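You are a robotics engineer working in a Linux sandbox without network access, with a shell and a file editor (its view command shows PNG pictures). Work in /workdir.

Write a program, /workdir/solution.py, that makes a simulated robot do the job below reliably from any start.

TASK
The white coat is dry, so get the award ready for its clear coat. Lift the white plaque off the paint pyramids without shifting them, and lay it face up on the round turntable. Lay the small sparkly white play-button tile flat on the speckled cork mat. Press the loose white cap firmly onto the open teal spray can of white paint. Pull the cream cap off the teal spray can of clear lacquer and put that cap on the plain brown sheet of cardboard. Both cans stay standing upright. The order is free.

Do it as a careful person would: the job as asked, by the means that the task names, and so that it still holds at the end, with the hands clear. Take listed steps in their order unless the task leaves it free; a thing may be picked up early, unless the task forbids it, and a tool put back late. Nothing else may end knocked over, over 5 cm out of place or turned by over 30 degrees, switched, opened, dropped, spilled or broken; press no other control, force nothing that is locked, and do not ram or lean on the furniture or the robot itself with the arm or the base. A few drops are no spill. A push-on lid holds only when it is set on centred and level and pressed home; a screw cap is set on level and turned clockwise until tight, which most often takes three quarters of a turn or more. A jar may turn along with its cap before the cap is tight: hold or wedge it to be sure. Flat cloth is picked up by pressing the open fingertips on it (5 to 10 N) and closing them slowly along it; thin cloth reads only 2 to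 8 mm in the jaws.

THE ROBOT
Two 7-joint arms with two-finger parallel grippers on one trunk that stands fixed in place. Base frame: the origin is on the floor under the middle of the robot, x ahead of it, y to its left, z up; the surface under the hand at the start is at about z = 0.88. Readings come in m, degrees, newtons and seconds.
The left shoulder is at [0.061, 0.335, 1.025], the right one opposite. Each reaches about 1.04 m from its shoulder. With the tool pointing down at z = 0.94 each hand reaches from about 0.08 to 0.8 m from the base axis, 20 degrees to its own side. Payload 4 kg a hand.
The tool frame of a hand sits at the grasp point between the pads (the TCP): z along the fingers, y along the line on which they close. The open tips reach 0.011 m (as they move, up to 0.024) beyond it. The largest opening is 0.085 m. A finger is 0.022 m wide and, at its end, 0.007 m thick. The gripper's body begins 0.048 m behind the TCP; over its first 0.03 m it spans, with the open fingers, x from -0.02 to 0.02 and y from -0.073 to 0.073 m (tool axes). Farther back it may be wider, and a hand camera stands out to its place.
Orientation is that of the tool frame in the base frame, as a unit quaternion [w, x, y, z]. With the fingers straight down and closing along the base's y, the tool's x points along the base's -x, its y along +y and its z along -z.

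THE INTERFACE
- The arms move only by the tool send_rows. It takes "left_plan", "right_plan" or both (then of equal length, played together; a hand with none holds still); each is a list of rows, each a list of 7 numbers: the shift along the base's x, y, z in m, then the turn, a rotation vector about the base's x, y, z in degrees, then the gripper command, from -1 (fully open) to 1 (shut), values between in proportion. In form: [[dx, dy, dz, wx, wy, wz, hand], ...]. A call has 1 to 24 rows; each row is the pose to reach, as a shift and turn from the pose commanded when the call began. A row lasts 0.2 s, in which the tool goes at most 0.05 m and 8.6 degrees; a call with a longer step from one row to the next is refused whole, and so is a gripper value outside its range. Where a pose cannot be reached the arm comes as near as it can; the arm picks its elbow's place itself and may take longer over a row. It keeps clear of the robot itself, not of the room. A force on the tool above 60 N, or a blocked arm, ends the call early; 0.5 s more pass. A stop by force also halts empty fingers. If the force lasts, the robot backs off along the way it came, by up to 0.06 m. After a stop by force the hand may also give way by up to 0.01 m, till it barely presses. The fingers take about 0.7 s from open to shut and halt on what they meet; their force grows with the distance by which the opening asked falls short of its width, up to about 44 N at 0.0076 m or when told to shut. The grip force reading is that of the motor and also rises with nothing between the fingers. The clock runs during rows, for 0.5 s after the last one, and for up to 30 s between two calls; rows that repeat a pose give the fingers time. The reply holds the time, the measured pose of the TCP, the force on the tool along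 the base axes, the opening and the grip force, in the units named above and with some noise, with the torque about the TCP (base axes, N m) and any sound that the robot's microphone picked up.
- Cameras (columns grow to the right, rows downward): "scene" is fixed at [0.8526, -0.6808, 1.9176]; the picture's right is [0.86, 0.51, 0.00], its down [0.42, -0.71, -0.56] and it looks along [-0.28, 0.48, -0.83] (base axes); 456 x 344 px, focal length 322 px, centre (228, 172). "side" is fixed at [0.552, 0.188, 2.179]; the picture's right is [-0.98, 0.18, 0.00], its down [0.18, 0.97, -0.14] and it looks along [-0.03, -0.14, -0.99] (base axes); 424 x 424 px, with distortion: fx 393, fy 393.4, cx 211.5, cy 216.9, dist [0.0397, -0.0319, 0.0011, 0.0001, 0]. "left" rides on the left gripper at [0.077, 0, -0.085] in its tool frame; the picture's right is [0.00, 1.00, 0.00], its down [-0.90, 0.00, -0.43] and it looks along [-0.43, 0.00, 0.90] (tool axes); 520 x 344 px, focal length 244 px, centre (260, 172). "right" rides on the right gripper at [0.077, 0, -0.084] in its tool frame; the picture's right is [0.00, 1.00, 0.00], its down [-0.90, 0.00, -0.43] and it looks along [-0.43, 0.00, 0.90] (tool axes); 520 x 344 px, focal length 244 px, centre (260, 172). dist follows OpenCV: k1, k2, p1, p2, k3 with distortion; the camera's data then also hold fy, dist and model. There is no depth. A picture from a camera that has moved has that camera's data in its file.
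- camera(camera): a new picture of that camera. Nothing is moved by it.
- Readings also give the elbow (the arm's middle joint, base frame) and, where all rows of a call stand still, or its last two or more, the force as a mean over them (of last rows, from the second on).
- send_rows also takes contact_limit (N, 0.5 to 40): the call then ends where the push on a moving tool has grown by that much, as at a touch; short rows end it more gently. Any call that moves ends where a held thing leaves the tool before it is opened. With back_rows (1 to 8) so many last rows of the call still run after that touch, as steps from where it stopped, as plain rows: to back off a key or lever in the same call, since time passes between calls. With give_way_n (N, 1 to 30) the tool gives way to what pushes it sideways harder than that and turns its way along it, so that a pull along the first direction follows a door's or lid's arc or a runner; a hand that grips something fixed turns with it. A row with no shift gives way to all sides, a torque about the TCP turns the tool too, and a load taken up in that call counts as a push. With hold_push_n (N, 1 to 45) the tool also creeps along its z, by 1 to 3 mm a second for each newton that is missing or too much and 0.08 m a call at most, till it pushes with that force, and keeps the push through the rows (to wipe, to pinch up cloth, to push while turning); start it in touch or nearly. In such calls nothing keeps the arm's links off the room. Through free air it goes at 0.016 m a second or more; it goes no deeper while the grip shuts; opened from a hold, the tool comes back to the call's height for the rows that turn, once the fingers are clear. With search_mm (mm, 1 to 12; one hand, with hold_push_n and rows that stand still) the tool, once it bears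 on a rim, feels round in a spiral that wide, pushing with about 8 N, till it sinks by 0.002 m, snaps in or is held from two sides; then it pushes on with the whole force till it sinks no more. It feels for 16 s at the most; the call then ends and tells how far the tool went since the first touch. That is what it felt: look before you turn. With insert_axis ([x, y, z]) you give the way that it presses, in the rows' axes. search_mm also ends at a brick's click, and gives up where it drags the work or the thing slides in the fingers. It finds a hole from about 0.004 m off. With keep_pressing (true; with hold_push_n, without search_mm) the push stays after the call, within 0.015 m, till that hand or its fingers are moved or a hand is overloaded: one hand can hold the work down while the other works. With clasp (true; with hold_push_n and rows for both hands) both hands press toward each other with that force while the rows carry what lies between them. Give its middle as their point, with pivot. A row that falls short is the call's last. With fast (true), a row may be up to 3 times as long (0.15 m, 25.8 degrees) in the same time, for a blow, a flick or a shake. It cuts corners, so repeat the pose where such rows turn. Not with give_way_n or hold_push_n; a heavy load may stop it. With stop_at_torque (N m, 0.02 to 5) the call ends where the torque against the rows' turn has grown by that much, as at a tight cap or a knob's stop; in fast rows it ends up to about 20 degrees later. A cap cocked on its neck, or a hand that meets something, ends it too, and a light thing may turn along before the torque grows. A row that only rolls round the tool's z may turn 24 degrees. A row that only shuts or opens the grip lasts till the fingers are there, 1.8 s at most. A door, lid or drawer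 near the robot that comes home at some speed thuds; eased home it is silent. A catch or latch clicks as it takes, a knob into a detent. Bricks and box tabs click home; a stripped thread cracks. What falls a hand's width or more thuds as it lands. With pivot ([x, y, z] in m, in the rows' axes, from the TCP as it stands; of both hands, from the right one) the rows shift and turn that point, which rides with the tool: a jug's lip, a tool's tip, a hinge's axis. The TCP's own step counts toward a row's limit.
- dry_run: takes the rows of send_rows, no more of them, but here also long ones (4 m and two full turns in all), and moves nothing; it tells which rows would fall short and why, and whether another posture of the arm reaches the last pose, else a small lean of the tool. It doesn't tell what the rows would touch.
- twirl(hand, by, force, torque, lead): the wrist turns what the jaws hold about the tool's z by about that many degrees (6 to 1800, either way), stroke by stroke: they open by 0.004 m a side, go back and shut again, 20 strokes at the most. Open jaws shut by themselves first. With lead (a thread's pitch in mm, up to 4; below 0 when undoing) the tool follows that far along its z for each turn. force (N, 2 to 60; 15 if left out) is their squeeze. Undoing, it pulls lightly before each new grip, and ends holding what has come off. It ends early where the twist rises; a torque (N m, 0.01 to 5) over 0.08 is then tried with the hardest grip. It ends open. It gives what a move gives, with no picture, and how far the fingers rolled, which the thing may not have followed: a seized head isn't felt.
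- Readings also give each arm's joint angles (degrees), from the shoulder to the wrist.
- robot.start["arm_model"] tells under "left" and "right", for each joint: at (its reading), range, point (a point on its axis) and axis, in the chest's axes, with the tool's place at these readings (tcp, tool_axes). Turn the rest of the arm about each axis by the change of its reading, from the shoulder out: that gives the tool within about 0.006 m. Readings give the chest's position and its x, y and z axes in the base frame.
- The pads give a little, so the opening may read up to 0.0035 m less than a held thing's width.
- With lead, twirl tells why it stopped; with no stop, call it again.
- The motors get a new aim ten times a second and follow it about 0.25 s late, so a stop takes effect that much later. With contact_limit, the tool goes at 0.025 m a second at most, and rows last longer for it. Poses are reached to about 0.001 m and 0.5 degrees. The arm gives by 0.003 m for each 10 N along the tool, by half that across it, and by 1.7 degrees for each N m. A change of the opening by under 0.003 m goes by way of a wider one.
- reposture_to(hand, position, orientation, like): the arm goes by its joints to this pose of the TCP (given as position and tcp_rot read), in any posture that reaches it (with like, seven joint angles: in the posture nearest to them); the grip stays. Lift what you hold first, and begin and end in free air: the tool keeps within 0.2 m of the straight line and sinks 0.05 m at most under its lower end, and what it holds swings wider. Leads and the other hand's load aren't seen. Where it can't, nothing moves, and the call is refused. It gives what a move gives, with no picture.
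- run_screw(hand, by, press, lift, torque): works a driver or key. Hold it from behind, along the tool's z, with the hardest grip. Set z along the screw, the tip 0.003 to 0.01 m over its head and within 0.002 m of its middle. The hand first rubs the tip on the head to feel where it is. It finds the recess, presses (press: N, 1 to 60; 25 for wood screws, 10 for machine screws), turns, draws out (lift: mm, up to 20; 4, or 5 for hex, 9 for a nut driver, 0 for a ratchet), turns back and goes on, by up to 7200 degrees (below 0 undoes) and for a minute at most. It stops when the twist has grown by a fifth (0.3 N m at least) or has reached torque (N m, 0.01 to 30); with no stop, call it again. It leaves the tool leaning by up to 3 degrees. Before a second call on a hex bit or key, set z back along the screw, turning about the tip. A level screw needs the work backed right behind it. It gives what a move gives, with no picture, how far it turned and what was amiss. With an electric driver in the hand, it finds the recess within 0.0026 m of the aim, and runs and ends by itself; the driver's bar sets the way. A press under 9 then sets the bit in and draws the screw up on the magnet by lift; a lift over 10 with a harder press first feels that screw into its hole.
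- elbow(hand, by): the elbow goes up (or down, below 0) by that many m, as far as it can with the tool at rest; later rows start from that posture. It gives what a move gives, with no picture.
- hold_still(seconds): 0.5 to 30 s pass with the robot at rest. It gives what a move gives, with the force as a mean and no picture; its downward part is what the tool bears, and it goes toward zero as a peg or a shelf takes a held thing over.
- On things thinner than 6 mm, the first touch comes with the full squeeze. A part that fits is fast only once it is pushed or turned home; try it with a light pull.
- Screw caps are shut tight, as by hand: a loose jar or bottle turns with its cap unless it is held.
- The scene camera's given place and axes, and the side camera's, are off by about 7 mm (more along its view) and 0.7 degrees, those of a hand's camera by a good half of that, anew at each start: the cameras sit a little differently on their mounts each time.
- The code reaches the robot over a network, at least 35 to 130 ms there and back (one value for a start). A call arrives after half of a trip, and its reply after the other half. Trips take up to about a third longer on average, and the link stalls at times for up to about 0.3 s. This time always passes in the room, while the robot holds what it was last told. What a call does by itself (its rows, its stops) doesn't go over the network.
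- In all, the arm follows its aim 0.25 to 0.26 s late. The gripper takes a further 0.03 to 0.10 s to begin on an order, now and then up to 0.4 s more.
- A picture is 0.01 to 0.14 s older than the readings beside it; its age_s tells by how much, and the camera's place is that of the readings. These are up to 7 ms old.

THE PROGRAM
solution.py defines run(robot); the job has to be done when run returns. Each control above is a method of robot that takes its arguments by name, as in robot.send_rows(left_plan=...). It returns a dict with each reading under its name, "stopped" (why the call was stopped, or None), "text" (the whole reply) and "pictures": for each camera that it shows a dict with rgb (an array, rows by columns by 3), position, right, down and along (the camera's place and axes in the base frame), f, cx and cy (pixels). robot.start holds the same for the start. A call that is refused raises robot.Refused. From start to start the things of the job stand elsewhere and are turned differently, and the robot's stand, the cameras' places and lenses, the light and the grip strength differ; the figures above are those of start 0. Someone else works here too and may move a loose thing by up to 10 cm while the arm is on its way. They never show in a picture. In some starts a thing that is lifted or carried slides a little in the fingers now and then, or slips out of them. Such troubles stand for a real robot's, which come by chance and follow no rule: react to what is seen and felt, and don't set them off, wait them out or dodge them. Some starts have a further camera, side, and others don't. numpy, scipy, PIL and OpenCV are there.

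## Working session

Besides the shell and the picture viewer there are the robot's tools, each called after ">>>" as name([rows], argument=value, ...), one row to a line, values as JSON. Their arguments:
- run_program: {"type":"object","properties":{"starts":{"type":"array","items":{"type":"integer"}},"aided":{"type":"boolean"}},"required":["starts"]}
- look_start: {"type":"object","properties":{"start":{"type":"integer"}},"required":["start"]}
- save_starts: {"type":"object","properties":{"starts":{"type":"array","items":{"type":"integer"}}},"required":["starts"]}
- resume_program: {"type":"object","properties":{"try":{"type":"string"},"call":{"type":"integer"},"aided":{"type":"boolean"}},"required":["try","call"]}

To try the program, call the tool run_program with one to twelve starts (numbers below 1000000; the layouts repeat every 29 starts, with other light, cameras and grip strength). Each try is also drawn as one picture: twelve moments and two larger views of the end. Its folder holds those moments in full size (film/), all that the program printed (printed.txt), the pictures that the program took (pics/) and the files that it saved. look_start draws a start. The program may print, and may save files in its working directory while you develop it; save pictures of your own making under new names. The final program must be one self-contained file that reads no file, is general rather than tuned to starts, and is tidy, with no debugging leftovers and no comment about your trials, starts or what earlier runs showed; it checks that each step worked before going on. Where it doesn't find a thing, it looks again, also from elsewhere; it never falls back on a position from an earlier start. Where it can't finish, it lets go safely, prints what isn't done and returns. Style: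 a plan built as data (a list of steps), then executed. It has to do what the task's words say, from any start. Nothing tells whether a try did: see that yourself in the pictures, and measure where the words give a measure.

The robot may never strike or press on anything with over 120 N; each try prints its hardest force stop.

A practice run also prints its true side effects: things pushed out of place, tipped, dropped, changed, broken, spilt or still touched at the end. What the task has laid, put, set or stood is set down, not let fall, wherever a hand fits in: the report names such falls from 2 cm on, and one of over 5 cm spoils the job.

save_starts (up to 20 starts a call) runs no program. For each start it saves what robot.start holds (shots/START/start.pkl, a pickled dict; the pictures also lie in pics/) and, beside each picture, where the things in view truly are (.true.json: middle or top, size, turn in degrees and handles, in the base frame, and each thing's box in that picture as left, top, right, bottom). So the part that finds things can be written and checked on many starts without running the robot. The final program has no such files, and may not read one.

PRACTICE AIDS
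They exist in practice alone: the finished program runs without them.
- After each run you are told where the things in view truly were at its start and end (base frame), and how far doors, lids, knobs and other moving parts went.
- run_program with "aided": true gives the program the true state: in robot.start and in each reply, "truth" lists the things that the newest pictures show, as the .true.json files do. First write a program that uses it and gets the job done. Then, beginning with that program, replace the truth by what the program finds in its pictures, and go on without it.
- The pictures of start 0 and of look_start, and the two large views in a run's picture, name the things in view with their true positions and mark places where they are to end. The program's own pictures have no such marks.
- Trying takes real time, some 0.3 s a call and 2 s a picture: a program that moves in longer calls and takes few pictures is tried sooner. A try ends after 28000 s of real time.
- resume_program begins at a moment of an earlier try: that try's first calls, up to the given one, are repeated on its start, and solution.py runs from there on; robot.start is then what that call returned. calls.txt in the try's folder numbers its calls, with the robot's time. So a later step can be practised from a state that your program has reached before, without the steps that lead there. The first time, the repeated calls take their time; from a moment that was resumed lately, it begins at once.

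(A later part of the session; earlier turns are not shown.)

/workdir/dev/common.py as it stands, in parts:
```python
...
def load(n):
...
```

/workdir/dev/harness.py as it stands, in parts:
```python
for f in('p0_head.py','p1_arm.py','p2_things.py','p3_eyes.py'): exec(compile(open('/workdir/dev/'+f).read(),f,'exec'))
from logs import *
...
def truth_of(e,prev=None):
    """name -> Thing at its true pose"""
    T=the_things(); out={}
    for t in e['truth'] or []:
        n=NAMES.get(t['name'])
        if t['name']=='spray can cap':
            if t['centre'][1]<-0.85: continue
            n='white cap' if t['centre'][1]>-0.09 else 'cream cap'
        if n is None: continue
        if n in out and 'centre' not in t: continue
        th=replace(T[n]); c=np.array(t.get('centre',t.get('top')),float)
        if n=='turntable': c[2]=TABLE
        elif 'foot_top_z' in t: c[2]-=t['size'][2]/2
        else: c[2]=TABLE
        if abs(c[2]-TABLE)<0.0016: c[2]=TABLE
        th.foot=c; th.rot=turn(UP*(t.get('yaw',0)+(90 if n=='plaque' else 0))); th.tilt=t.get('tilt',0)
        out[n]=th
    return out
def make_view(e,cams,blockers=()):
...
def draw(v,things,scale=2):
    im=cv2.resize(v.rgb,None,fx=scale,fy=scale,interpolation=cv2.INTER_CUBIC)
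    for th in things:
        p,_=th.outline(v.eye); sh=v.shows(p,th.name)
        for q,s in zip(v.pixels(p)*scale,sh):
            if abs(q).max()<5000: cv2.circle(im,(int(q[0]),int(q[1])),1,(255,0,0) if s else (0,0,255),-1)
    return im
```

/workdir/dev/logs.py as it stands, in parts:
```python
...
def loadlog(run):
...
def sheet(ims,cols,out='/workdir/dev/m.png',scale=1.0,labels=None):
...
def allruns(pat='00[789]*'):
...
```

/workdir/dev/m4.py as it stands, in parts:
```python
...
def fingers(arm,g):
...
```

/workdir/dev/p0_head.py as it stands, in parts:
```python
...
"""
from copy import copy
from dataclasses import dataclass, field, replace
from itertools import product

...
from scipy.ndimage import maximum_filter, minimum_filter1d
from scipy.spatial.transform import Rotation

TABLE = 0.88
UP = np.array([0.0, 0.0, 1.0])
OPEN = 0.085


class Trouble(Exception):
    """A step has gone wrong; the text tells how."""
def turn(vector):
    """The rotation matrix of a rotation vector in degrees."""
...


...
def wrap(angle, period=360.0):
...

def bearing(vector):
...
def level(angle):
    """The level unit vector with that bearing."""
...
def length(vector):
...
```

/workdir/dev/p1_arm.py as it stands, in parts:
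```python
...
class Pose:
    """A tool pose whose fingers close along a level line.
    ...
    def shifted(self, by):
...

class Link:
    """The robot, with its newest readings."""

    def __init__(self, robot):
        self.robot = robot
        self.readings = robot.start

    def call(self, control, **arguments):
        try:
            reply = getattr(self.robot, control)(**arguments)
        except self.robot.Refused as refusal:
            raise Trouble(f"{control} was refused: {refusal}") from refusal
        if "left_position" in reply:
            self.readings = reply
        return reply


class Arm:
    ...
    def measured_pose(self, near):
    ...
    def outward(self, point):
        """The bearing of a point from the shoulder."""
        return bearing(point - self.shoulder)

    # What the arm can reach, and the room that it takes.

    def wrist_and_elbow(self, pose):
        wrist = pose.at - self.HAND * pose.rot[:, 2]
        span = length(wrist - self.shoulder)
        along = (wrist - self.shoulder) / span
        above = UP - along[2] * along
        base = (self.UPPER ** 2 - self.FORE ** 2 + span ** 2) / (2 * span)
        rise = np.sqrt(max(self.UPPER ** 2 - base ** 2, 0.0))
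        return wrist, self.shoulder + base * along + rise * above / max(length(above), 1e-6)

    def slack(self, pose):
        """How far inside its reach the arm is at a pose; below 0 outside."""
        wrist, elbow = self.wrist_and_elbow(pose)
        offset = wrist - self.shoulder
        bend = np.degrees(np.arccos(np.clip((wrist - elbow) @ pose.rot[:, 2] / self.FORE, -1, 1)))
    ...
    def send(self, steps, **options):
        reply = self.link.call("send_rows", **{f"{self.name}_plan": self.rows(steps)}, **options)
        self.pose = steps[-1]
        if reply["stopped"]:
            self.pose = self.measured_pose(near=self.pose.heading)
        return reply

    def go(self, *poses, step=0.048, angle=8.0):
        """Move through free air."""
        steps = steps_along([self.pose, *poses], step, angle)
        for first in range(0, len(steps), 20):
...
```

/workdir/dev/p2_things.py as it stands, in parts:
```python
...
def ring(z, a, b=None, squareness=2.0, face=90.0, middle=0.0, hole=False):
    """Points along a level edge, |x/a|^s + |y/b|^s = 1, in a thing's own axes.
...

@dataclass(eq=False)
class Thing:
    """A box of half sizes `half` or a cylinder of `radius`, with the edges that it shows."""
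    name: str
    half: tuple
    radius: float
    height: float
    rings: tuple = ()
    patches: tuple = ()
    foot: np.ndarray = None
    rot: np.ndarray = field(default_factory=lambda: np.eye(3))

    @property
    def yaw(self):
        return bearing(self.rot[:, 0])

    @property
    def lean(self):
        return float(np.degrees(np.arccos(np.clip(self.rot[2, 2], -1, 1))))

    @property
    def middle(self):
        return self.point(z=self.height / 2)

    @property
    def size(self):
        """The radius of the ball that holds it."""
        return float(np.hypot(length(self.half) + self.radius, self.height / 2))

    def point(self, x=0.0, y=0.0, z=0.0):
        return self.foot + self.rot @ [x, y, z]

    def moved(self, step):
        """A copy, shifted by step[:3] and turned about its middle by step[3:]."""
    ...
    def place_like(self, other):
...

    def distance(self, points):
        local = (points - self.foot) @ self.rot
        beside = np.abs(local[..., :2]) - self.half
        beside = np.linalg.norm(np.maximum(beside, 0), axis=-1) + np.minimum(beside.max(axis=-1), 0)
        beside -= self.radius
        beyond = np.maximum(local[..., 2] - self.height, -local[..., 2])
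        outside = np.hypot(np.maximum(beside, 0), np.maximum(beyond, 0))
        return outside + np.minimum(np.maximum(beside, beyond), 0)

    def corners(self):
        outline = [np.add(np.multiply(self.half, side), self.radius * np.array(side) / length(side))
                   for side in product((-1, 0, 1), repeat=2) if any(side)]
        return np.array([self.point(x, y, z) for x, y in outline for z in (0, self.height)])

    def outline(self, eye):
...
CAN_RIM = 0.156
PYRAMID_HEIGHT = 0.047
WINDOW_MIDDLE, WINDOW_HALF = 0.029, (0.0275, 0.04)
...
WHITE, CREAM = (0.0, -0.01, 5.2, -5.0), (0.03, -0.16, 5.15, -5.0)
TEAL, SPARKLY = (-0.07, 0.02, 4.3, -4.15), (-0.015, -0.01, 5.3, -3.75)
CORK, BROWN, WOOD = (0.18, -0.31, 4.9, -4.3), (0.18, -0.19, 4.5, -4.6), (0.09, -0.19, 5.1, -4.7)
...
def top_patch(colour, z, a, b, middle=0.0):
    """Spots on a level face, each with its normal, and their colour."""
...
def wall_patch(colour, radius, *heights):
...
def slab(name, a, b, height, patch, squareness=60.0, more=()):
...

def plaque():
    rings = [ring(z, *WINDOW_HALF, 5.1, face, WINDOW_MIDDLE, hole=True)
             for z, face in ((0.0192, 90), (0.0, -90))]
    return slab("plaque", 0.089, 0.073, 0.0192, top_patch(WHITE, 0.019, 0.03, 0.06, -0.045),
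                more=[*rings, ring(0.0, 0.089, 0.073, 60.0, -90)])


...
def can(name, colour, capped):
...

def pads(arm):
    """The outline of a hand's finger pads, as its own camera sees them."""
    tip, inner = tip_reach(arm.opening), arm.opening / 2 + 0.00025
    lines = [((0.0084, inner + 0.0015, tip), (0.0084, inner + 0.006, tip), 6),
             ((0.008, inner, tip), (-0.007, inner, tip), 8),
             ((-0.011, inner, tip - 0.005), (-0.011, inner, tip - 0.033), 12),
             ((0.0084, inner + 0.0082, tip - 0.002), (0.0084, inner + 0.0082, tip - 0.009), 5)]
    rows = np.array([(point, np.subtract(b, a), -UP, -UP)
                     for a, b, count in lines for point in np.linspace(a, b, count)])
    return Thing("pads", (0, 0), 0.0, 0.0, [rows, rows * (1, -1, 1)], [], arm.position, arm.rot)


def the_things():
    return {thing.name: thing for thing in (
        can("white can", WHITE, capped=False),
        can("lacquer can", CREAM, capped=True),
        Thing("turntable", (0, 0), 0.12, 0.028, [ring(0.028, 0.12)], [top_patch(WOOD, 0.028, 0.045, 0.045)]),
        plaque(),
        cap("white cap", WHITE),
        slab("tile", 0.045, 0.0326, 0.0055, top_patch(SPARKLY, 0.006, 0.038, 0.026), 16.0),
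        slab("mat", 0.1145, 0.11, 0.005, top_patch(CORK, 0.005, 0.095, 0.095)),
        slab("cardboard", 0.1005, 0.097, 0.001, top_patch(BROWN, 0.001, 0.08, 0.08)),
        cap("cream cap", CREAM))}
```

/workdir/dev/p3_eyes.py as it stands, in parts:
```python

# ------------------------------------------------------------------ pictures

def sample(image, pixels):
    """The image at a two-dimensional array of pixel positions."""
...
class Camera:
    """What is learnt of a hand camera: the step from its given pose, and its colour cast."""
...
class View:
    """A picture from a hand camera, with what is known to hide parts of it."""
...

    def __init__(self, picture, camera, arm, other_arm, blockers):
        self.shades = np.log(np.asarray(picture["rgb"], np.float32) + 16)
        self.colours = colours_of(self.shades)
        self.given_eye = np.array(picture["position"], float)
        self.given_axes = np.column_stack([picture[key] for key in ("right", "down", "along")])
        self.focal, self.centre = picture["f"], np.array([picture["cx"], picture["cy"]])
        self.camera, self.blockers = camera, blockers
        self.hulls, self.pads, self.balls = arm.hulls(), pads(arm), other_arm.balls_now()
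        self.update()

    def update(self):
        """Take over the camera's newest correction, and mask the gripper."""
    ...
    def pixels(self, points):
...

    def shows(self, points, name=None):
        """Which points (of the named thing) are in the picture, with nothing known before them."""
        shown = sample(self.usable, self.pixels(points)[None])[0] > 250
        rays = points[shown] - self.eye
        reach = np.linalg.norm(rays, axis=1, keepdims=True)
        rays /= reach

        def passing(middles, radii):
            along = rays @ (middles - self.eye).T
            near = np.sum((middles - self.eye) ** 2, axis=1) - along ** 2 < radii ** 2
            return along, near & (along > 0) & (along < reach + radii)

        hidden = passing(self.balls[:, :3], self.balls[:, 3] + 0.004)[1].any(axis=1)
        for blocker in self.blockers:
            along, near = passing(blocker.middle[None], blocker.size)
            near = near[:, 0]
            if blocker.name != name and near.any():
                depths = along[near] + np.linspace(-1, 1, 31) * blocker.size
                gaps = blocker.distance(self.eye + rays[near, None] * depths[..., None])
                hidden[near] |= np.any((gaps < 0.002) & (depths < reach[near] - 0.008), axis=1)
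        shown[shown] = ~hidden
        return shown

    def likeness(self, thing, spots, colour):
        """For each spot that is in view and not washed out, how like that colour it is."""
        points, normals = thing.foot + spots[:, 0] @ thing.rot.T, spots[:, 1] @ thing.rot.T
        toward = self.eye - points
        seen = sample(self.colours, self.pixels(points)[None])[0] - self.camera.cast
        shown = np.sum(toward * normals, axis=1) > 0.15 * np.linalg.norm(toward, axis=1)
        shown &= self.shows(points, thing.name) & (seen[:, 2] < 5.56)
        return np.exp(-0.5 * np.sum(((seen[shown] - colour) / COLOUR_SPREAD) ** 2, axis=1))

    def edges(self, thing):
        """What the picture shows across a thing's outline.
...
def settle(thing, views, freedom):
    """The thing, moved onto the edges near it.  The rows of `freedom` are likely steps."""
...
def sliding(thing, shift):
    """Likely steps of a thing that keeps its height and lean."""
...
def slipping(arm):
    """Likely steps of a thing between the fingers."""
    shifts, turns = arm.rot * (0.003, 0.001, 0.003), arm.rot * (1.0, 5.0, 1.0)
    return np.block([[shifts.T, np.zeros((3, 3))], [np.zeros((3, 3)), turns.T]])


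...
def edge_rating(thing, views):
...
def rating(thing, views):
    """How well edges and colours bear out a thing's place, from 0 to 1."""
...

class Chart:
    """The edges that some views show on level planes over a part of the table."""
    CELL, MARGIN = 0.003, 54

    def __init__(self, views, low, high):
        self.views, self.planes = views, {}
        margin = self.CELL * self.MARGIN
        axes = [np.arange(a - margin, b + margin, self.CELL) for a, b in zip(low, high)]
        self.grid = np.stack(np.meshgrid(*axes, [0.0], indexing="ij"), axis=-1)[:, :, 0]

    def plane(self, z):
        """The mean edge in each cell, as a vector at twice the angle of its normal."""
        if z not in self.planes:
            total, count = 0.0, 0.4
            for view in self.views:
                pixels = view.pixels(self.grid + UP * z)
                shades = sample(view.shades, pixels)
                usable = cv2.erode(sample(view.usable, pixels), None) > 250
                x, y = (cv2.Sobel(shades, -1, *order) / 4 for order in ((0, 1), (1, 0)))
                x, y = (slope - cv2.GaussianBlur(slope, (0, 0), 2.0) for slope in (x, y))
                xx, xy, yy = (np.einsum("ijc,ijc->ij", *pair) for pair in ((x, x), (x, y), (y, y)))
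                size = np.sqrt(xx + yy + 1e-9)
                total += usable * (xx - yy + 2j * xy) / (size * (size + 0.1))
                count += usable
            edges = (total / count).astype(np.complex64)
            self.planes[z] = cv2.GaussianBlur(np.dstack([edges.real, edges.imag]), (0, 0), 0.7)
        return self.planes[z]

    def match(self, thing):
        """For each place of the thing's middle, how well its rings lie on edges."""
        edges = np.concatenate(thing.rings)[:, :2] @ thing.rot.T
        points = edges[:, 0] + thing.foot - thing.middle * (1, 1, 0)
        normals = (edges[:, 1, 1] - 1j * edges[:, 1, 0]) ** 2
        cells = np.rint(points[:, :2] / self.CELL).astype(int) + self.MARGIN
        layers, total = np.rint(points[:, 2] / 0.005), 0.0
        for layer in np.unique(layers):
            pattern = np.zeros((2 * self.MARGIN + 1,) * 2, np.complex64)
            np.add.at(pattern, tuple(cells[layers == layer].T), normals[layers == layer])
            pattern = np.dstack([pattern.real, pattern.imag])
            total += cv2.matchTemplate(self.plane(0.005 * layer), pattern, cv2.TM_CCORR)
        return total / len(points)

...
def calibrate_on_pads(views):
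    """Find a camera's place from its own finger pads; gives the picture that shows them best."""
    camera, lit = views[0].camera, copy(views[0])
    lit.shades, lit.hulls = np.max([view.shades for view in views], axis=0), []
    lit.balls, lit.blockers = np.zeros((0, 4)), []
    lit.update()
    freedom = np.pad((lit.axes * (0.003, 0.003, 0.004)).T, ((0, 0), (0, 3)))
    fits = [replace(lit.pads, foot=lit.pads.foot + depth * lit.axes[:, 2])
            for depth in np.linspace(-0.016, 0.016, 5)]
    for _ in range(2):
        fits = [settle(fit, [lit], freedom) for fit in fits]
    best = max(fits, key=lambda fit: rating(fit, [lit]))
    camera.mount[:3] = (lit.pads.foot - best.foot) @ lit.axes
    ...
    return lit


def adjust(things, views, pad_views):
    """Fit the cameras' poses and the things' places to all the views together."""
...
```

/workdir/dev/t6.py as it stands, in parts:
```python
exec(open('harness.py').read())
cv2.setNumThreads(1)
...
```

View /workdir/dev/m.png

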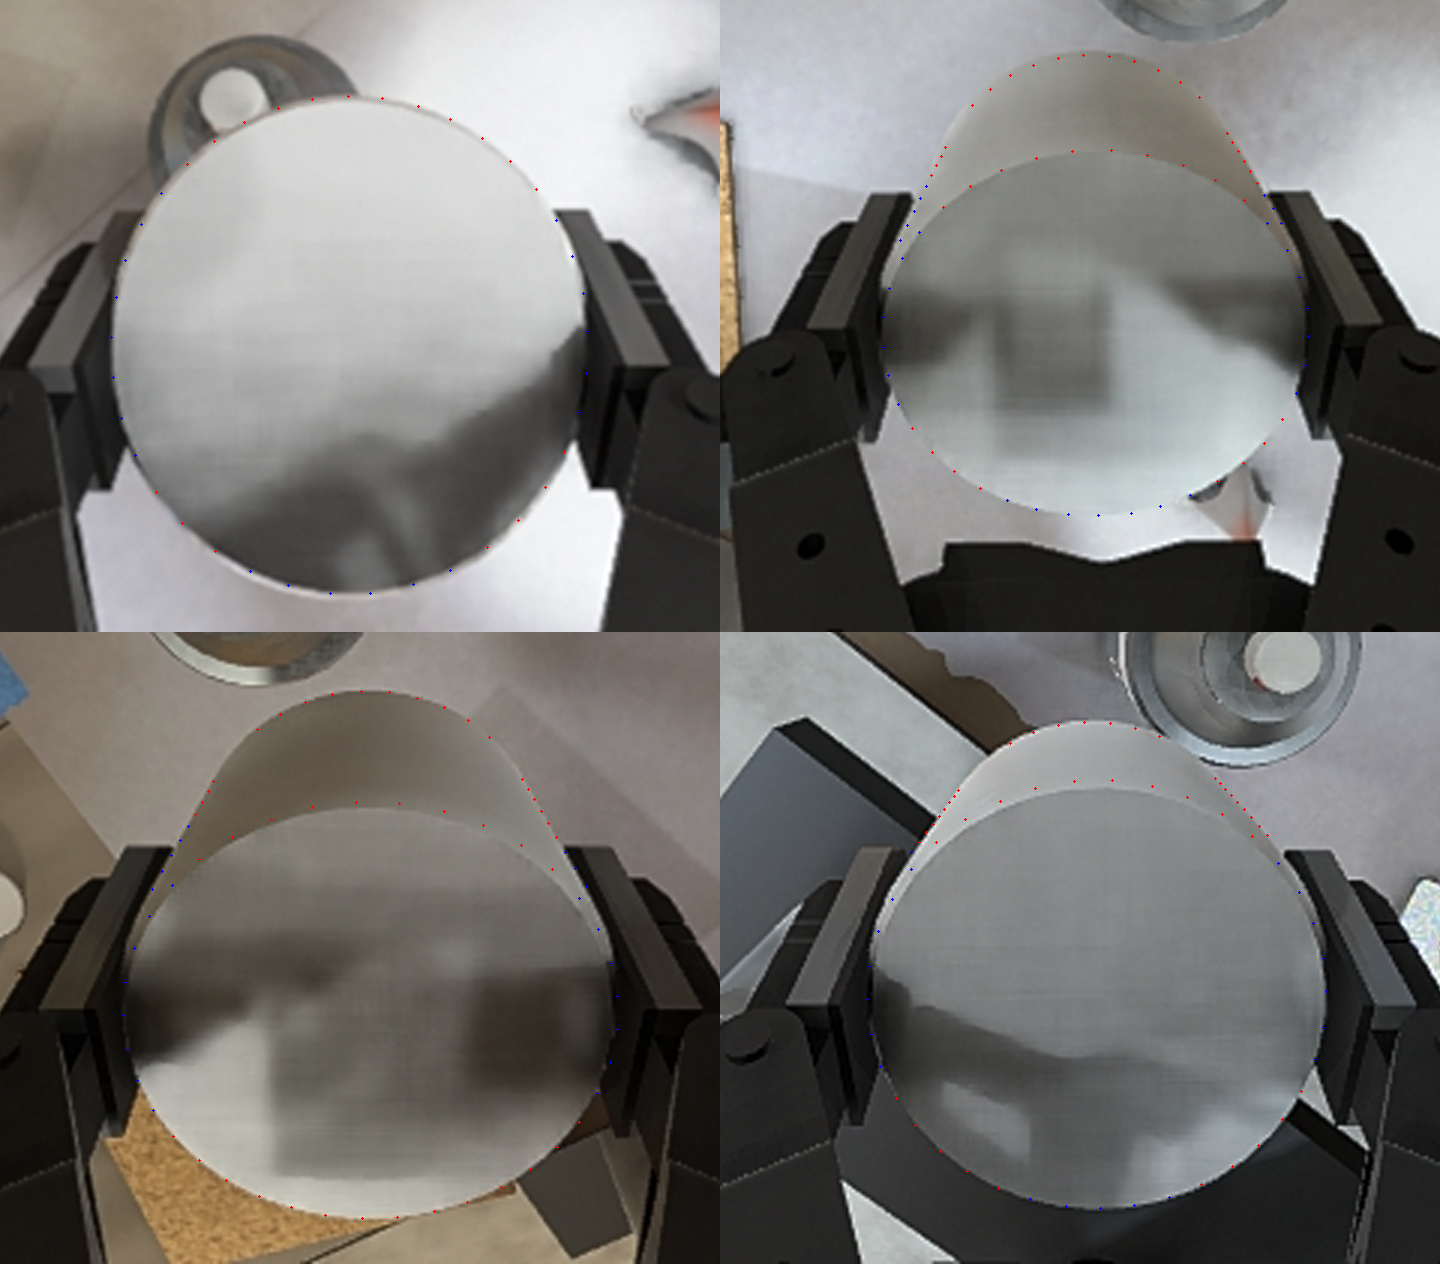

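```bash
cd /workdir/dev; mkdir -p bak1; cp p?_*.py bak1/; python3 - <<'E'
import re
def sub(f,a,b,n=1):
    s=open(f).read(); assert a in s,(f,a); open(f,'w').write(s.replace(a,b) if n==0 else s.replace(a,b,n))
sub('p0_head.py','from copy import copy\n','from collections import Counter\nfrom copy import copy\n')
sub('p0_head.py','from itertools import product','from functools import cached_property\nfrom itertools import product')
sub('p1_arm.py','''    @property
    def rot(self):
        return turn(UP * self.heading)''','''    @cached_property
    def rot(self):
        return turn(UP * self.heading)''')
sub('p1_arm.py','''class Link:''','''@dataclass
class Load:
    """A held thing, with its foot and axes in the tool frame and the opening that holds it."""
    thing: "Thing"
    foot: np.ndarray
    rot: np.ndarray
    width: float

    def carried_to(self, at, rot):
        return replace(self.thing, foot=at + rot @ self.foot, rot=rot @ self.rot)

    def resting_on(self, point, heading, lean=0.0):
        """The tool pose that rests it on a point, leaning by `lean` from upright."""
        upright = np.degrees(np.arctan2(self.rot[0, 2], -self.rot[2, 2]))
        pose = Pose(np.zeros(3), heading, float(wrap(upright + lean)))
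        thing = self.carried_to(pose.at, pose.rot)
        return pose.shifted(point - (*thing.middle[:2], thing.bottom))


class Link:''')
sub('p1_arm.py','''        return bearing(point - self.shoulder)
''','''        return bearing(point - self.shoulder)

    def headings(self, point, spread=120, step=15):
        return [self.outward(point) + off for off in range(-spread, spread + 1, step)]

    def hold(self, thing):
        """Note that the fingers hold the thing, where it is now."""
        self.load = Load(thing, self.rot.T @ (thing.foot - self.position), self.rot.T @ thing.rot,
                         self.opening)

    def follow_load(self):
        if self.load:
            self.load.thing.place_like(self.load.carried_to(self.position, self.rot))

    def lost_load(self):
        return self.load is not None and abs(self.opening - self.load.width) > 0.008
''')
sub('p1_arm.py','''            self.pose = self.measured_pose(near=self.pose.heading)
        return reply
''','''            self.pose = self.measured_pose(near=self.pose.heading)
        if self.lost_load():
            raise Trouble(f"the {self.load.thing.name} has slipped from the fingers")
        self.follow_load()
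        return reply
''')
f='p2_things.py'
sub(f,'''    foot: np.ndarray = None
    rot: np.ndarray = field(default_factory=lambda: np.eye(3))
''','''    foot: np.ndarray = field(default_factory=lambda: UP * TABLE)
    rot: np.ndarray = field(default_factory=lambda: np.eye(3))
    found: bool = False
    fallen: bool = False
''')
sub(f,'''    def point(self, x=0.0''','''    @property
    def bottom(self):
        rises = np.abs(self.rot[2])
        return self.middle[2] - rises @ (*self.half, self.height / 2) - self.radius * length(rises[:2])

    @property
    def top(self):
        return 2 * self.middle[2] - self.bottom

    def point(self, x=0.0''')
sub(f,'''    def corners(self):
        outline = [np.add(np.multiply(self.half, side), self.radius * np.array(side) / length(side))
                   for side in product((-1, 0, 1), repeat=2) if any(side)]
        return np.array([self.point(x, y, z) for x, y in outline for z in (0, self.height)])
''','''    def beside(self, points):
        """How far points lie outside the thing, as seen from above; below 0 inside."""
        middle = self.middle
        return replace(self, height=1.0, foot=self.foot - self.rot[:, 2] * (1 - self.height) / 2).distance(
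            points * (1, 1, 0) + UP * middle[2])

    def rim_points(self):
        return self.foot + np.concatenate(self.rings)[::4, 0] @ self.rot.T
''')
E
grep -n "corners()" p?_*.py
```

```text
(no output)
```

```bash
cd /workdir/dev; python3 - <<'E'
def sub(f,a,b,n=1):
    s=open(f).read(); assert a in s,(f,a); open(f,'w').write(s.replace(a,b) if n==0 else s.replace(a,b,n))
f='p2_things.py'
s=open(f).read()
a=s.index('    def distance(self, points):'); b=s.index('    def rim_points')
s=s[:a]+'''    def beside(self, points):
        """How far points lie outside its walls; below 0 inside."""
        out = np.abs((points - self.foot) @ self.rot[:, :2]) - self.half
        return np.linalg.norm(np.maximum(out, 0), axis=-1) + np.minimum(out.max(axis=-1), 0) - self.radius

    def distance(self, points):
        beside = self.beside(points)
        beyond = np.abs((points - self.middle) @ self.rot[:, 2]) - self.height / 2
        outside = np.hypot(np.maximum(beside, 0), np.maximum(beyond, 0))
        return outside + np.minimum(np.maximum(beside, beyond), 0)

'''+s[b:]
a=s.index('def plaque():'); b=s.index('def pads(arm)')
s=s[:a]+'''def plaque_shape():
    rings = [ring(z, *WINDOW_HALF, 5.1, face, WINDOW_MIDDLE, hole=True)
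             for z, face in ((0.0192, 90), (0.0, -90))]
    return slab("plaque", 0.089, 0.073, 0.0192, top_patch(WHITE, 0.019, 0.03, 0.06, -0.045),
                more=[*rings, ring(0.0, 0.089, 0.073, 60.0, -90)])


def cap_shape(name, colour):
    return Thing(name, (0, 0), 0.0325, 0.05, [ring(0.05, 0.031), ring(0.0, 0.0325, face=-90)],
                 [top_patch(colour, 0.05, 0.018, 0.018), wall_patch(colour, 0.0325, 0.025)])


@dataclass(eq=False)
class Can(Thing):
    """A spray can.  `home` is where it stood, while it is set aside."""
    colour: tuple = WHITE
    capped: bool = False
    home: np.ndarray = None

    def set_capped(self, capped):
        self.capped = capped
        self.rings = [ring(0.003, 0.033, face=-90), ring(0.121, 0.0333, face=0)]
        self.patches = [wall_patch(TEAL, 0.033, 0.01, 0.05, 0.11), wall_patch(self.colour, 0.033, 0.137)]
        if capped:
            self.rings += [ring(0.151, 0.033, face=0), ring(CAN_RIM, 0.0325, face=0), ring(0.206, 0.031)]
            self.patches.append(top_patch(self.colour, 0.206, 0.018, 0.018))
        else:
            self.rings += [ring(0.152, 0.0328, face=50), ring(0.1972, 0.0074)]
        return self


@dataclass(eq=False)
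class Heap:
    """An obstacle with upright walls; a row of `walls` holds a wall's normal and offset."""
    walls: np.ndarray
    top: float

    def distance(self, points):
        beside = (points[..., :2] @ self.walls[:, :2].T + self.walls[:, 2]).max(axis=-1)
        return np.maximum(beside, points[..., 2] - self.top)


'''+s[b:]
a=s.index('def the_things():')
s=s[:a]+'''def the_things():
    return {thing.name: thing for thing in (
        Can("white can", (0, 0), 0.033, 0.206, colour=WHITE).set_capped(False),
        Can("lacquer can", (0, 0), 0.033, 0.206, colour=CREAM).set_capped(True),
        Thing("turntable", (0, 0), 0.12, 0.028, [ring(0.028, 0.12)], [top_patch(WOOD, 0.028, 0.045, 0.045)]),
        replace(plaque_shape(), foot=UP * (TABLE + PYRAMID_HEIGHT)),
        cap_shape("white cap", WHITE),
        slab("tile", 0.045, 0.0326, 0.0055, top_patch(SPARKLY, 0.006, 0.038, 0.026), 16.0),
        slab("mat", 0.1145, 0.11, 0.005, top_patch(CORK, 0.005, 0.095, 0.095)),
        slab("cardboard", 0.1005, 0.097, 0.001, top_patch(BROWN, 0.001, 0.08, 0.08)),
        cap_shape("cream cap", CREAM))}
'''
open(f,'w').write(s)
sub('p0_head.py','from scipy.spatial.transform','from scipy.spatial import ConvexHull\nfrom scipy.spatial.transform')
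f='p3_eyes.py'
sub(f,'def __init__(self, picture, camera, arm, other_arm, blockers):','def __init__(self, picture, camera, arm, other_arm, things):')
sub(f,'self.camera, self.blockers = camera, blockers','self.camera, self.things = camera, things')
sub(f,'''    def shows(self, points, name=None):
        """Which points (of the named thing) are in the picture, with nothing known before them."""''','''    def shows(self, points, thing):
        """Which points of a thing are in the picture, with nothing known before them."""''')
sub(f,'''        for blocker in self.blockers:
            along, near = passing(blocker.middle[None], blocker.size)
            near = near[:, 0]
            if blocker.name != name and near.any():
''','''        for blocker in self.things:
            if not blocker.found or blocker.name == thing.name or blocker.top < thing.bottom + 0.003:
                continue
            along, near = passing(blocker.middle[None], blocker.size)
            near = near[:, 0]
            if near.any() and blocker.distance(thing.middle) > 0:
''')
sub(f,'self.shows(points, thing.name)','self.shows(points, thing)',0)
sub(f,'lit.balls, lit.blockers =','lit.balls, lit.things =')
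sub(f,'(0.003, 0.001, 0.003)','(0.003, 0.0015, 0.003)')
sub('harness.py','v.shows(p,th.name)','v.shows(p,th)')
sub('harness.py',"th.foot=c;","th.foot=c; th.found=True;")
sub('harness.py',"'p3_eyes.py')","'p3_eyes.py','p3b_eyes.py')")
E
cat > p3b_eyes.py <<'E'


# ------------------------------------------------------------------ the eyes

def red_bag(views):
    """The big red bag of rags, from where all the views show red just above the table."""
    grid = np.stack(np.meshgrid(np.arange(0.3, 1.2, 0.005), np.arange(-1.1, 0.9, 0.005), [TABLE + 0.02]), -1)
    grid = grid[:, :, 0]
    red, seen = np.zeros((2, *grid.shape[:2]))
    for view in views:
        mask = np.uint8(255) * (view.colours[..., 0] - view.camera.cast[0] > 0.55)
        mask = cv2.morphologyEx(mask, cv2.MORPH_CLOSE, np.ones((15, 15), np.uint8))
        usable = sample(view.usable, view.pixels(grid)) > 250
        seen += usable
        red += usable & (sample(mask, view.pixels(grid)) > 127)
    _, labels, sizes, _ = cv2.connectedComponentsWithStats(np.uint8((red > 0) & (red == seen)))
    return [Heap(ConvexHull(grid[labels == label, :2]).equations, TABLE + 0.27)
            for label in range(1, len(sizes)) if sizes[label, cv2.CC_STAT_AREA] > 250]


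class Eyes:
    """Keeps the things' places up to date from the hand cameras' pictures."""
    STILL_THERE, FOUND, SURE = 0.28, 0.4, 0.55

    def __init__(self, link, arms, things):
        self.link, self.arms, self.things = link, arms, things
        self.cameras = {name: Camera() for name in arms}

    def view(self, arm, picture=None):
        if picture is None:
            picture = self.link.call("camera", camera=arm.name)["pictures"][arm.name]
        other = next(other for other in self.arms.values() if other is not arm)
        return View(picture, self.cameras[arm.name], arm, other, self.things.values())

    def survey(self, views, wanted):
        """Find the cameras' true poses, and the wanted things, in views of the whole table."""
        pad_views = [calibrate_on_pads([view for view in views if view.camera is camera])
                     for camera in self.cameras.values()]
        for thing in wanted:
            thing.found = False
        chart = Chart(views, *WORK_AREA)
        for thing in wanted:
            self.adopt(thing, self.fits(thing, chart), 0.25)
        adjust([thing for thing in wanted if thing.found and thing.height > 0.002], views, pad_views)

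    @staticmethod
    def adopt(thing, fits, needed):
        """Take over the best of the fits (score, copy), if it is good enough."""
        score, fit = max(fits, key=lambda pair: pair[0], default=(0, None))
        if score >= needed:
            thing.place_like(fit)
            thing.found = True
        return score >= needed

    def others(self, thing):
        return [other for other in self.things.values() if other.found and other.name != thing.name]

    def stances(self, thing):
        """Copies of a thing in the ways that it may rest."""
        if not thing.fallen:
            return [thing]
        heights = {TABLE} | {other.top for other in self.others(thing) if 0.01 < other.height < 0.03}
        if thing.name == "plaque":
            heights |= {TABLE + 0.014, TABLE + PYRAMID_HEIGHT}
        leans = (0, 90) if thing.height < 0.1 and thing.radius else (0,)
        copies = [replace(thing, rot=turn([0, lean, 0])) for lean in leans]
        return [replace(each, foot=each.foot + UP * (z - each.bottom)) for each, z in product(copies, heights)]

    def rested(self, thing):
        """The thing, set on the sheet or mat that lies under its middle."""
        if thing.fallen and thing.bottom < TABLE + 0.006:
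            tops = [other.top for other in self.others(thing)
                    if other.top < TABLE + 0.007 and other.beside(thing.middle) < 0]
            return replace(thing, foot=thing.foot + UP * (max([TABLE, *tops]) - thing.bottom))
        return thing

    def fits(self, thing, chart):
        """The likely places of a thing on a chart, each with its rating."""
        guesses = [self.rested(guess) for stance in self.stances(thing) for guess in chart.guesses(stance, 4)]
        fits = [settle(guess, chart.views, sliding(guess, 0.003)) for guess in guesses]
        return [(rating(fit, chart.views), fit) for fit in fits
                if all(other.distance(fit.middle) > 0 or other.height < 0.002 for other in self.others(thing))]

    def look(self, arm, thing):
        """Take a picture, and place the thing by it; gives whether it was seen."""
        views = [self.view(arm)]
        for other in self.others(thing):
            held = any(each.load and each.load.thing is other for each in self.arms.values())
            if other.height > 0.015 and not held and self.has_left(other, views):
                self.adopt(other, self.fits(other, Chart.around(other.middle, 0.13, views)), self.SURE)
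        near = settle(thing, views, sliding(thing, 0.003))
        score = rating(near, views)
        fits = self.fits(thing, Chart.around(thing.middle, 0.13, views))
        return (self.adopt(thing, fits, max(score + 0.05, self.FOUND))
                or self.adopt(thing, [(score, near)], self.STILL_THERE))

    def has_left(self, thing, views):
        points = thing.outline(views[0].eye)[0]
        return (views[0].shows(points, thing).mean() > 0.6
                and rating(settle(thing, views, sliding(thing, 0.002)), views) < self.STILL_THERE)

    def search(self, thing, views, chart, more=()):
        """Look for a lost thing on a chart; one that fell may lean, or lie as in `more`."""
        fits = sorted(self.fits(thing, chart), key=lambda pair: -pair[0])
        if thing.fallen:
            for start in [*more, *(fit for _, fit in fits[:3])]:
                leans = [(0, 0, 0), *(10 * level(angle) for angle in range(0, 360, 90))]
                starts = [start.moved(np.array([0, 0, 0, *lean])) for lean in leans]
                fit = best_fit(starts, views, np.diag([0.003, 0.003, 0.003, 3, 3, 3]))
                fits.append((rating(fit, views) - 0.06, fit))
        return self.adopt(thing, fits, self.FOUND - 0.05)

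    def look_in_hand(self, arm):
        """See how the load sits in the fingers."""
        views, thing, steps = [self.view(arm)], arm.load.thing, slipping(arm)
        views[0].things = []
        shifted = best_fit([thing], views, steps[:3])
        starts = [thing.moved(x * steps[0] + z * steps[2] + angle * steps[4])
                  for x, z, angle in product((0, -2.5, 2.5), repeat=3)]
        turned = best_fit(starts, views, steps)
        fits = [(edge_rating(shifted, views), shifted), (edge_rating(turned, views) - 0.07, turned)]
        if self.adopt(thing, fits, self.STILL_THERE):
            arm.hold(thing)
E
python3 - <<'E'
def sub(f,a,b,n=1):
    s=open(f).read(); assert a in s,(f,a); open(f,'w').write(s.replace(a,b) if n==0 else s.replace(a,b,n))
f='/workdir/dev/p3_eyes.py'
sub(f,'''class Chart:''','''def best_fit(starts, views, freedom):
    fits = [settle(start, views, freedom) for start in starts]
    fits = sorted(fits, key=lambda fit: -edge_rating(fit, views))[:3]
    return max((settle(fit, views, freedom) for fit in fits), key=lambda fit: edge_rating(fit, views))


class Chart:''')
sub(f,'''    def plane(self, z):''','''    @classmethod
    def around(cls, point, reach, views):
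        return cls(views, point[:2] - reach, point[:2] + reach)

    def plane(self, z):''')
sub(f,'''        layers, total = np.rint(points[:, 2] / 0.005), 0.0''','''        layers, total = np.rint(points[:, 2] / 0.005), 0.0''')
sub(f,'''        edges = np.concatenate(thing.rings)[:, :2] @ thing.rot.T
        points = edges[:, 0] + thing.foot - thing.middle * (1, 1, 0)
        normals = (edges[:, 1, 1] - 1j * edges[:, 1, 0]) ** 2
''','''        edges = np.concatenate(thing.rings)[:, :2] @ thing.rot.T
        points, tangents = edges[:, 0] + thing.foot, edges[:, 1]
        if thing.lean > 45:
            points, tangents = thing.outline(thing.middle + 0.25 * UP)
        points = points - thing.middle * (1, 1, 0)
        normals = (tangents[:, 1] - 1j * tangents[:, 0]) ** 2
''')
sub('/workdir/dev/p0_head.py','OPEN = 0.085\n','OPEN = 0.085\nWORK_AREA = (0.15, -0.9), (0.95, 0.8)\n')
E
cat > t2.py <<'E'
exec(open('harness.py').read())
import sys,time
cv2.setNumThreads(1)
for r in allruns(sys.argv[3] if len(sys.argv)>3 else '00[78]*')[int(sys.argv[1])::int(sys.argv[2])]:
    L=loadlog(r); T={}; es=[e for e in L[:13] if e['cam'] in('left','right') and e['tag'] is None and('survey' in e['who'] or e['who']=='start')]
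    for e in L[:12]: T.update(truth_of(e))
    TH=the_things(); eyes=Eyes(None,{'left':0,'right':0},TH); t0=time.time()
    views=[make_view(e,eyes.cameras) for e in es]
    for v in views: v.things=TH.values()
    F=[t for n,t in TH.items() if n!='cream cap']
    eyes.survey(views,F); bag=red_bag(views)
    print(r,'t %.0f'%(time.time()-t0),' | '.join('%s %.1f,%.1f %.0f %.2f'%(f.name[:7],*((f.foot-T[f.name].foot)[:2]*1000),wrap(f.yaw-T[f.name].yaw,90) if not f.radius else 0,rating(f,views)) for f in F),'bag',[round(float(b.distance(TH['lacquer can'].foot))-.033,3) for b in bag],flush=True)
    pickle.dump({h:(c.mount,c.cast) for h,c in eyes.cameras.items()},open(f'cal_{r}.pkl','wb'))
    X,Y=np.meshgrid(np.arange(0.3,1.2,0.002),np.arange(-1.0,-0.1,0.002),indexing='ij'); G=np.dstack([X,Y,np.full_like(X,TABLE+.02)])
    v=[v for v in views if v.cam=='right'][3]; im=sample(v.rgb,v.pixels(G))
    for b in bag: im[abs(b.distance(G))<0.002]=(0,255,0)
    pickle.dump(im,open(f'/tmp/bag_{r}.pkl','wb'))
E
export OMP_NUM_THREADS=1 OPENBLAS_NUM_THREADS=1; (python3 t2.py 0 2 > o1.txt 2>&1 & python3 t2.py 1 2 > o2.txt 2>&1; wait); cat o1.txt o2.txt; python3 - <<'E'
from logs import *
F=sorted(glob.glob('/tmp/bag_*.pkl')); sheet([pickle.load(open(f,'rb')) for f in F],5,scale=0.7,labels=[f[9:-4] for f in F])
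E
```

```text
007_start0 t 58 white c 0.7,0.9 0 0.69 | lacquer 1.4,-0.1 0 0.50 | turntab -0.3,-0.2 0 0.76 | plaque 0.6,0.5 0 0.66 | white c 0.6,0.6 0 0.74 | tile 0.4,0.6 -0 0.80 | mat 1.0,0.3 0 0.70 | cardboa -2.3,-0.6 -1 0.62 bag [0.161]
007_start7 t 53 white c 0.4,1.3 0 0.69 | lacquer -0.9,-0.2 0 0.68 | turntab -0.8,0.7 0 0.77 | plaque -0.1,0.9 -0 0.71 | white c -0.1,1.0 0 0.71 | tile -0.3,0.9 0 0.83 | mat -1.6,-6.3 1 0.61 | cardboa -1.7,4.4 -2 0.66 bag [0.172]
008_start14 t 60 white c -0.8,0.6 0 0.63 | lacquer 0.9,0.3 0 0.70 | turntab -0.4,-0.2 0 0.77 | plaque -0.2,0.6 0 0.66 | white c -0.8,0.3 0 0.73 | tile -0.8,-0.0 0 0.79 | mat -2.4,0.4 0 0.71 | cardboa 2.9,-0.9 -1 0.67 bag [0.29]
008_start17 t 57 white c -0.2,1.2 0 0.64 | lacquer -0.1,-0.5 0 0.55 | turntab -0.1,0.5 0 0.77 | plaque 0.1,0.9 0 0.69 | white c -0.7,0.9 0 0.69 | tile -0.7,0.7 0 0.80 | mat -0.4,0.9 0 0.67 | cardboa 2.4,1.3 -1 0.69 bag [0.211]
008_start26 t 50 white c -0.1,0.6 0 0.68 | lacquer 0.4,-1.5 0 0.65 | turntab -1.1,-1.0 0 0.76 | plaque -0.3,-0.2 0 0.65 | white c -0.6,0.5 0 0.71 | tile -0.6,0.1 0 0.79 | mat -0.3,0.0 -0 0.68 | cardboa -0.7,-0.4 -2 0.70 bag [0.171]
008_start3 t 52 white c -1.1,0.7 0 0.64 | lacquer 0.9,-0.1 0 0.48 | turntab -0.6,-0.7 0 0.78 | plaque -0.3,0.3 0 0.68 | white c -0.8,0.0 0 0.74 | tile -0.8,0.3 0 0.75 | mat -1.1,-0.6 0 0.68 | cardboa 2.9,0.1 -2 0.69 bag [0.125]
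008_start41 t 58 white c 1.1,-0.0 0 0.67 | lacquer 1.2,0.3 0 0.72 | turntab 0.1,-0.0 0 0.76 | plaque 0.7,0.1 0 0.68 | white c 0.1,-0.4 0 0.71 | tile 0.4,-0.4 -0 0.82 | mat 0.2,-0.9 0 0.71 | cardboa 0.6,2.9 -1 0.50 bag [0.284]
007_start12 t 68 white c 1.9,1.1 0 0.67 | lacquer 1.8,0.3 0 0.71 | turntab 0.2,-0.0 0 0.75 | plaque 0.9,0.9 0 0.68 | white c 0.1,0.8 0 0.73 | tile 0.3,0.4 -0 0.82 | mat -0.1,0.9 0 0.71 | cardboa 1.7,-1.7 -2 0.67 bag [0.287]
007_start9 t 54 white c 1.0,1.1 0 0.68 | lacquer 0.0,-1.8 0 0.34 | turntab -0.2,0.1 0 0.74 | plaque 0.6,0.7 -0 0.69 | white c 0.2,0.8 0 0.71 | tile 0.4,0.8 0 0.76 | mat 0.6,0.5 0 0.52 | cardboa -1.8,-3.1 -1 0.57 bag [0.016]
008_start15 t 62 white c 0.3,0.5 0 0.69 | lacquer 0.7,-0.4 0 0.59 | turntab -0.7,-0.2 0 0.80 | plaque -0.0,0.4 0 0.68 | white c -0.4,0.4 0 0.72 | tile -0.3,0.4 -0 0.79 | mat 0.6,-0.1 0 0.71 | cardboa 0.0,-2.1 -1 0.63 bag [0.182]
008_start23 t 53 white c 0.5,-0.5 0 0.67 | lacquer -0.0,-1.3 0 0.60 | turntab -0.4,-0.3 0 0.79 | plaque 0.1,-0.0 0 0.64 | white c -0.4,-0.4 0 0.73 | tile -0.2,-0.4 -0 0.80 | mat 0.4,-0.9 0 0.70 | cardboa -1.3,2.3 -2 0.69 bag [0.131]
008_start28 t 48 white c 0.5,0.0 0 0.67 | lacquer 0.8,-0.1 0 0.64 | turntab -0.2,0.3 0 0.80 | plaque 0.5,0.3 0 0.69 | white c 0.1,-0.1 0 0.73 | tile 0.4,0.1 0 0.82 | mat 0.6,-1.4 0 0.71 | cardboa 3.2,-1.5 -1 0.59 bag [0.054]
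008_start36 t 53 white c -1.3,0.4 0 0.68 | lacquer 0.2,-1.8 0 0.65 | turntab -0.6,-1.0 0 0.77 | plaque -0.3,-0.4 0 0.69 | white c -0.8,-0.3 0 0.73 | tile -0.8,-0.6 0 0.83 | mat -0.7,-2.5 1 0.69 | cardboa 0.4,1.6 -1 0.66 bag [0.175]
008_start8 t 49 white c -0.3,0.3 0 0.66 | lacquer 0.7,-0.2 0 0.55 | turntab -1.5,-0.8 0 0.78 | plaque -0.8,-0.5 0 0.62 | white c -0.6,0.1 0 0.71 | tile -0.7,-0.2 1 0.80 | mat -0.9,0.2 -0 0.73 | cardboa -2.1,0.7 -2 0.67 bag [0.059]
```

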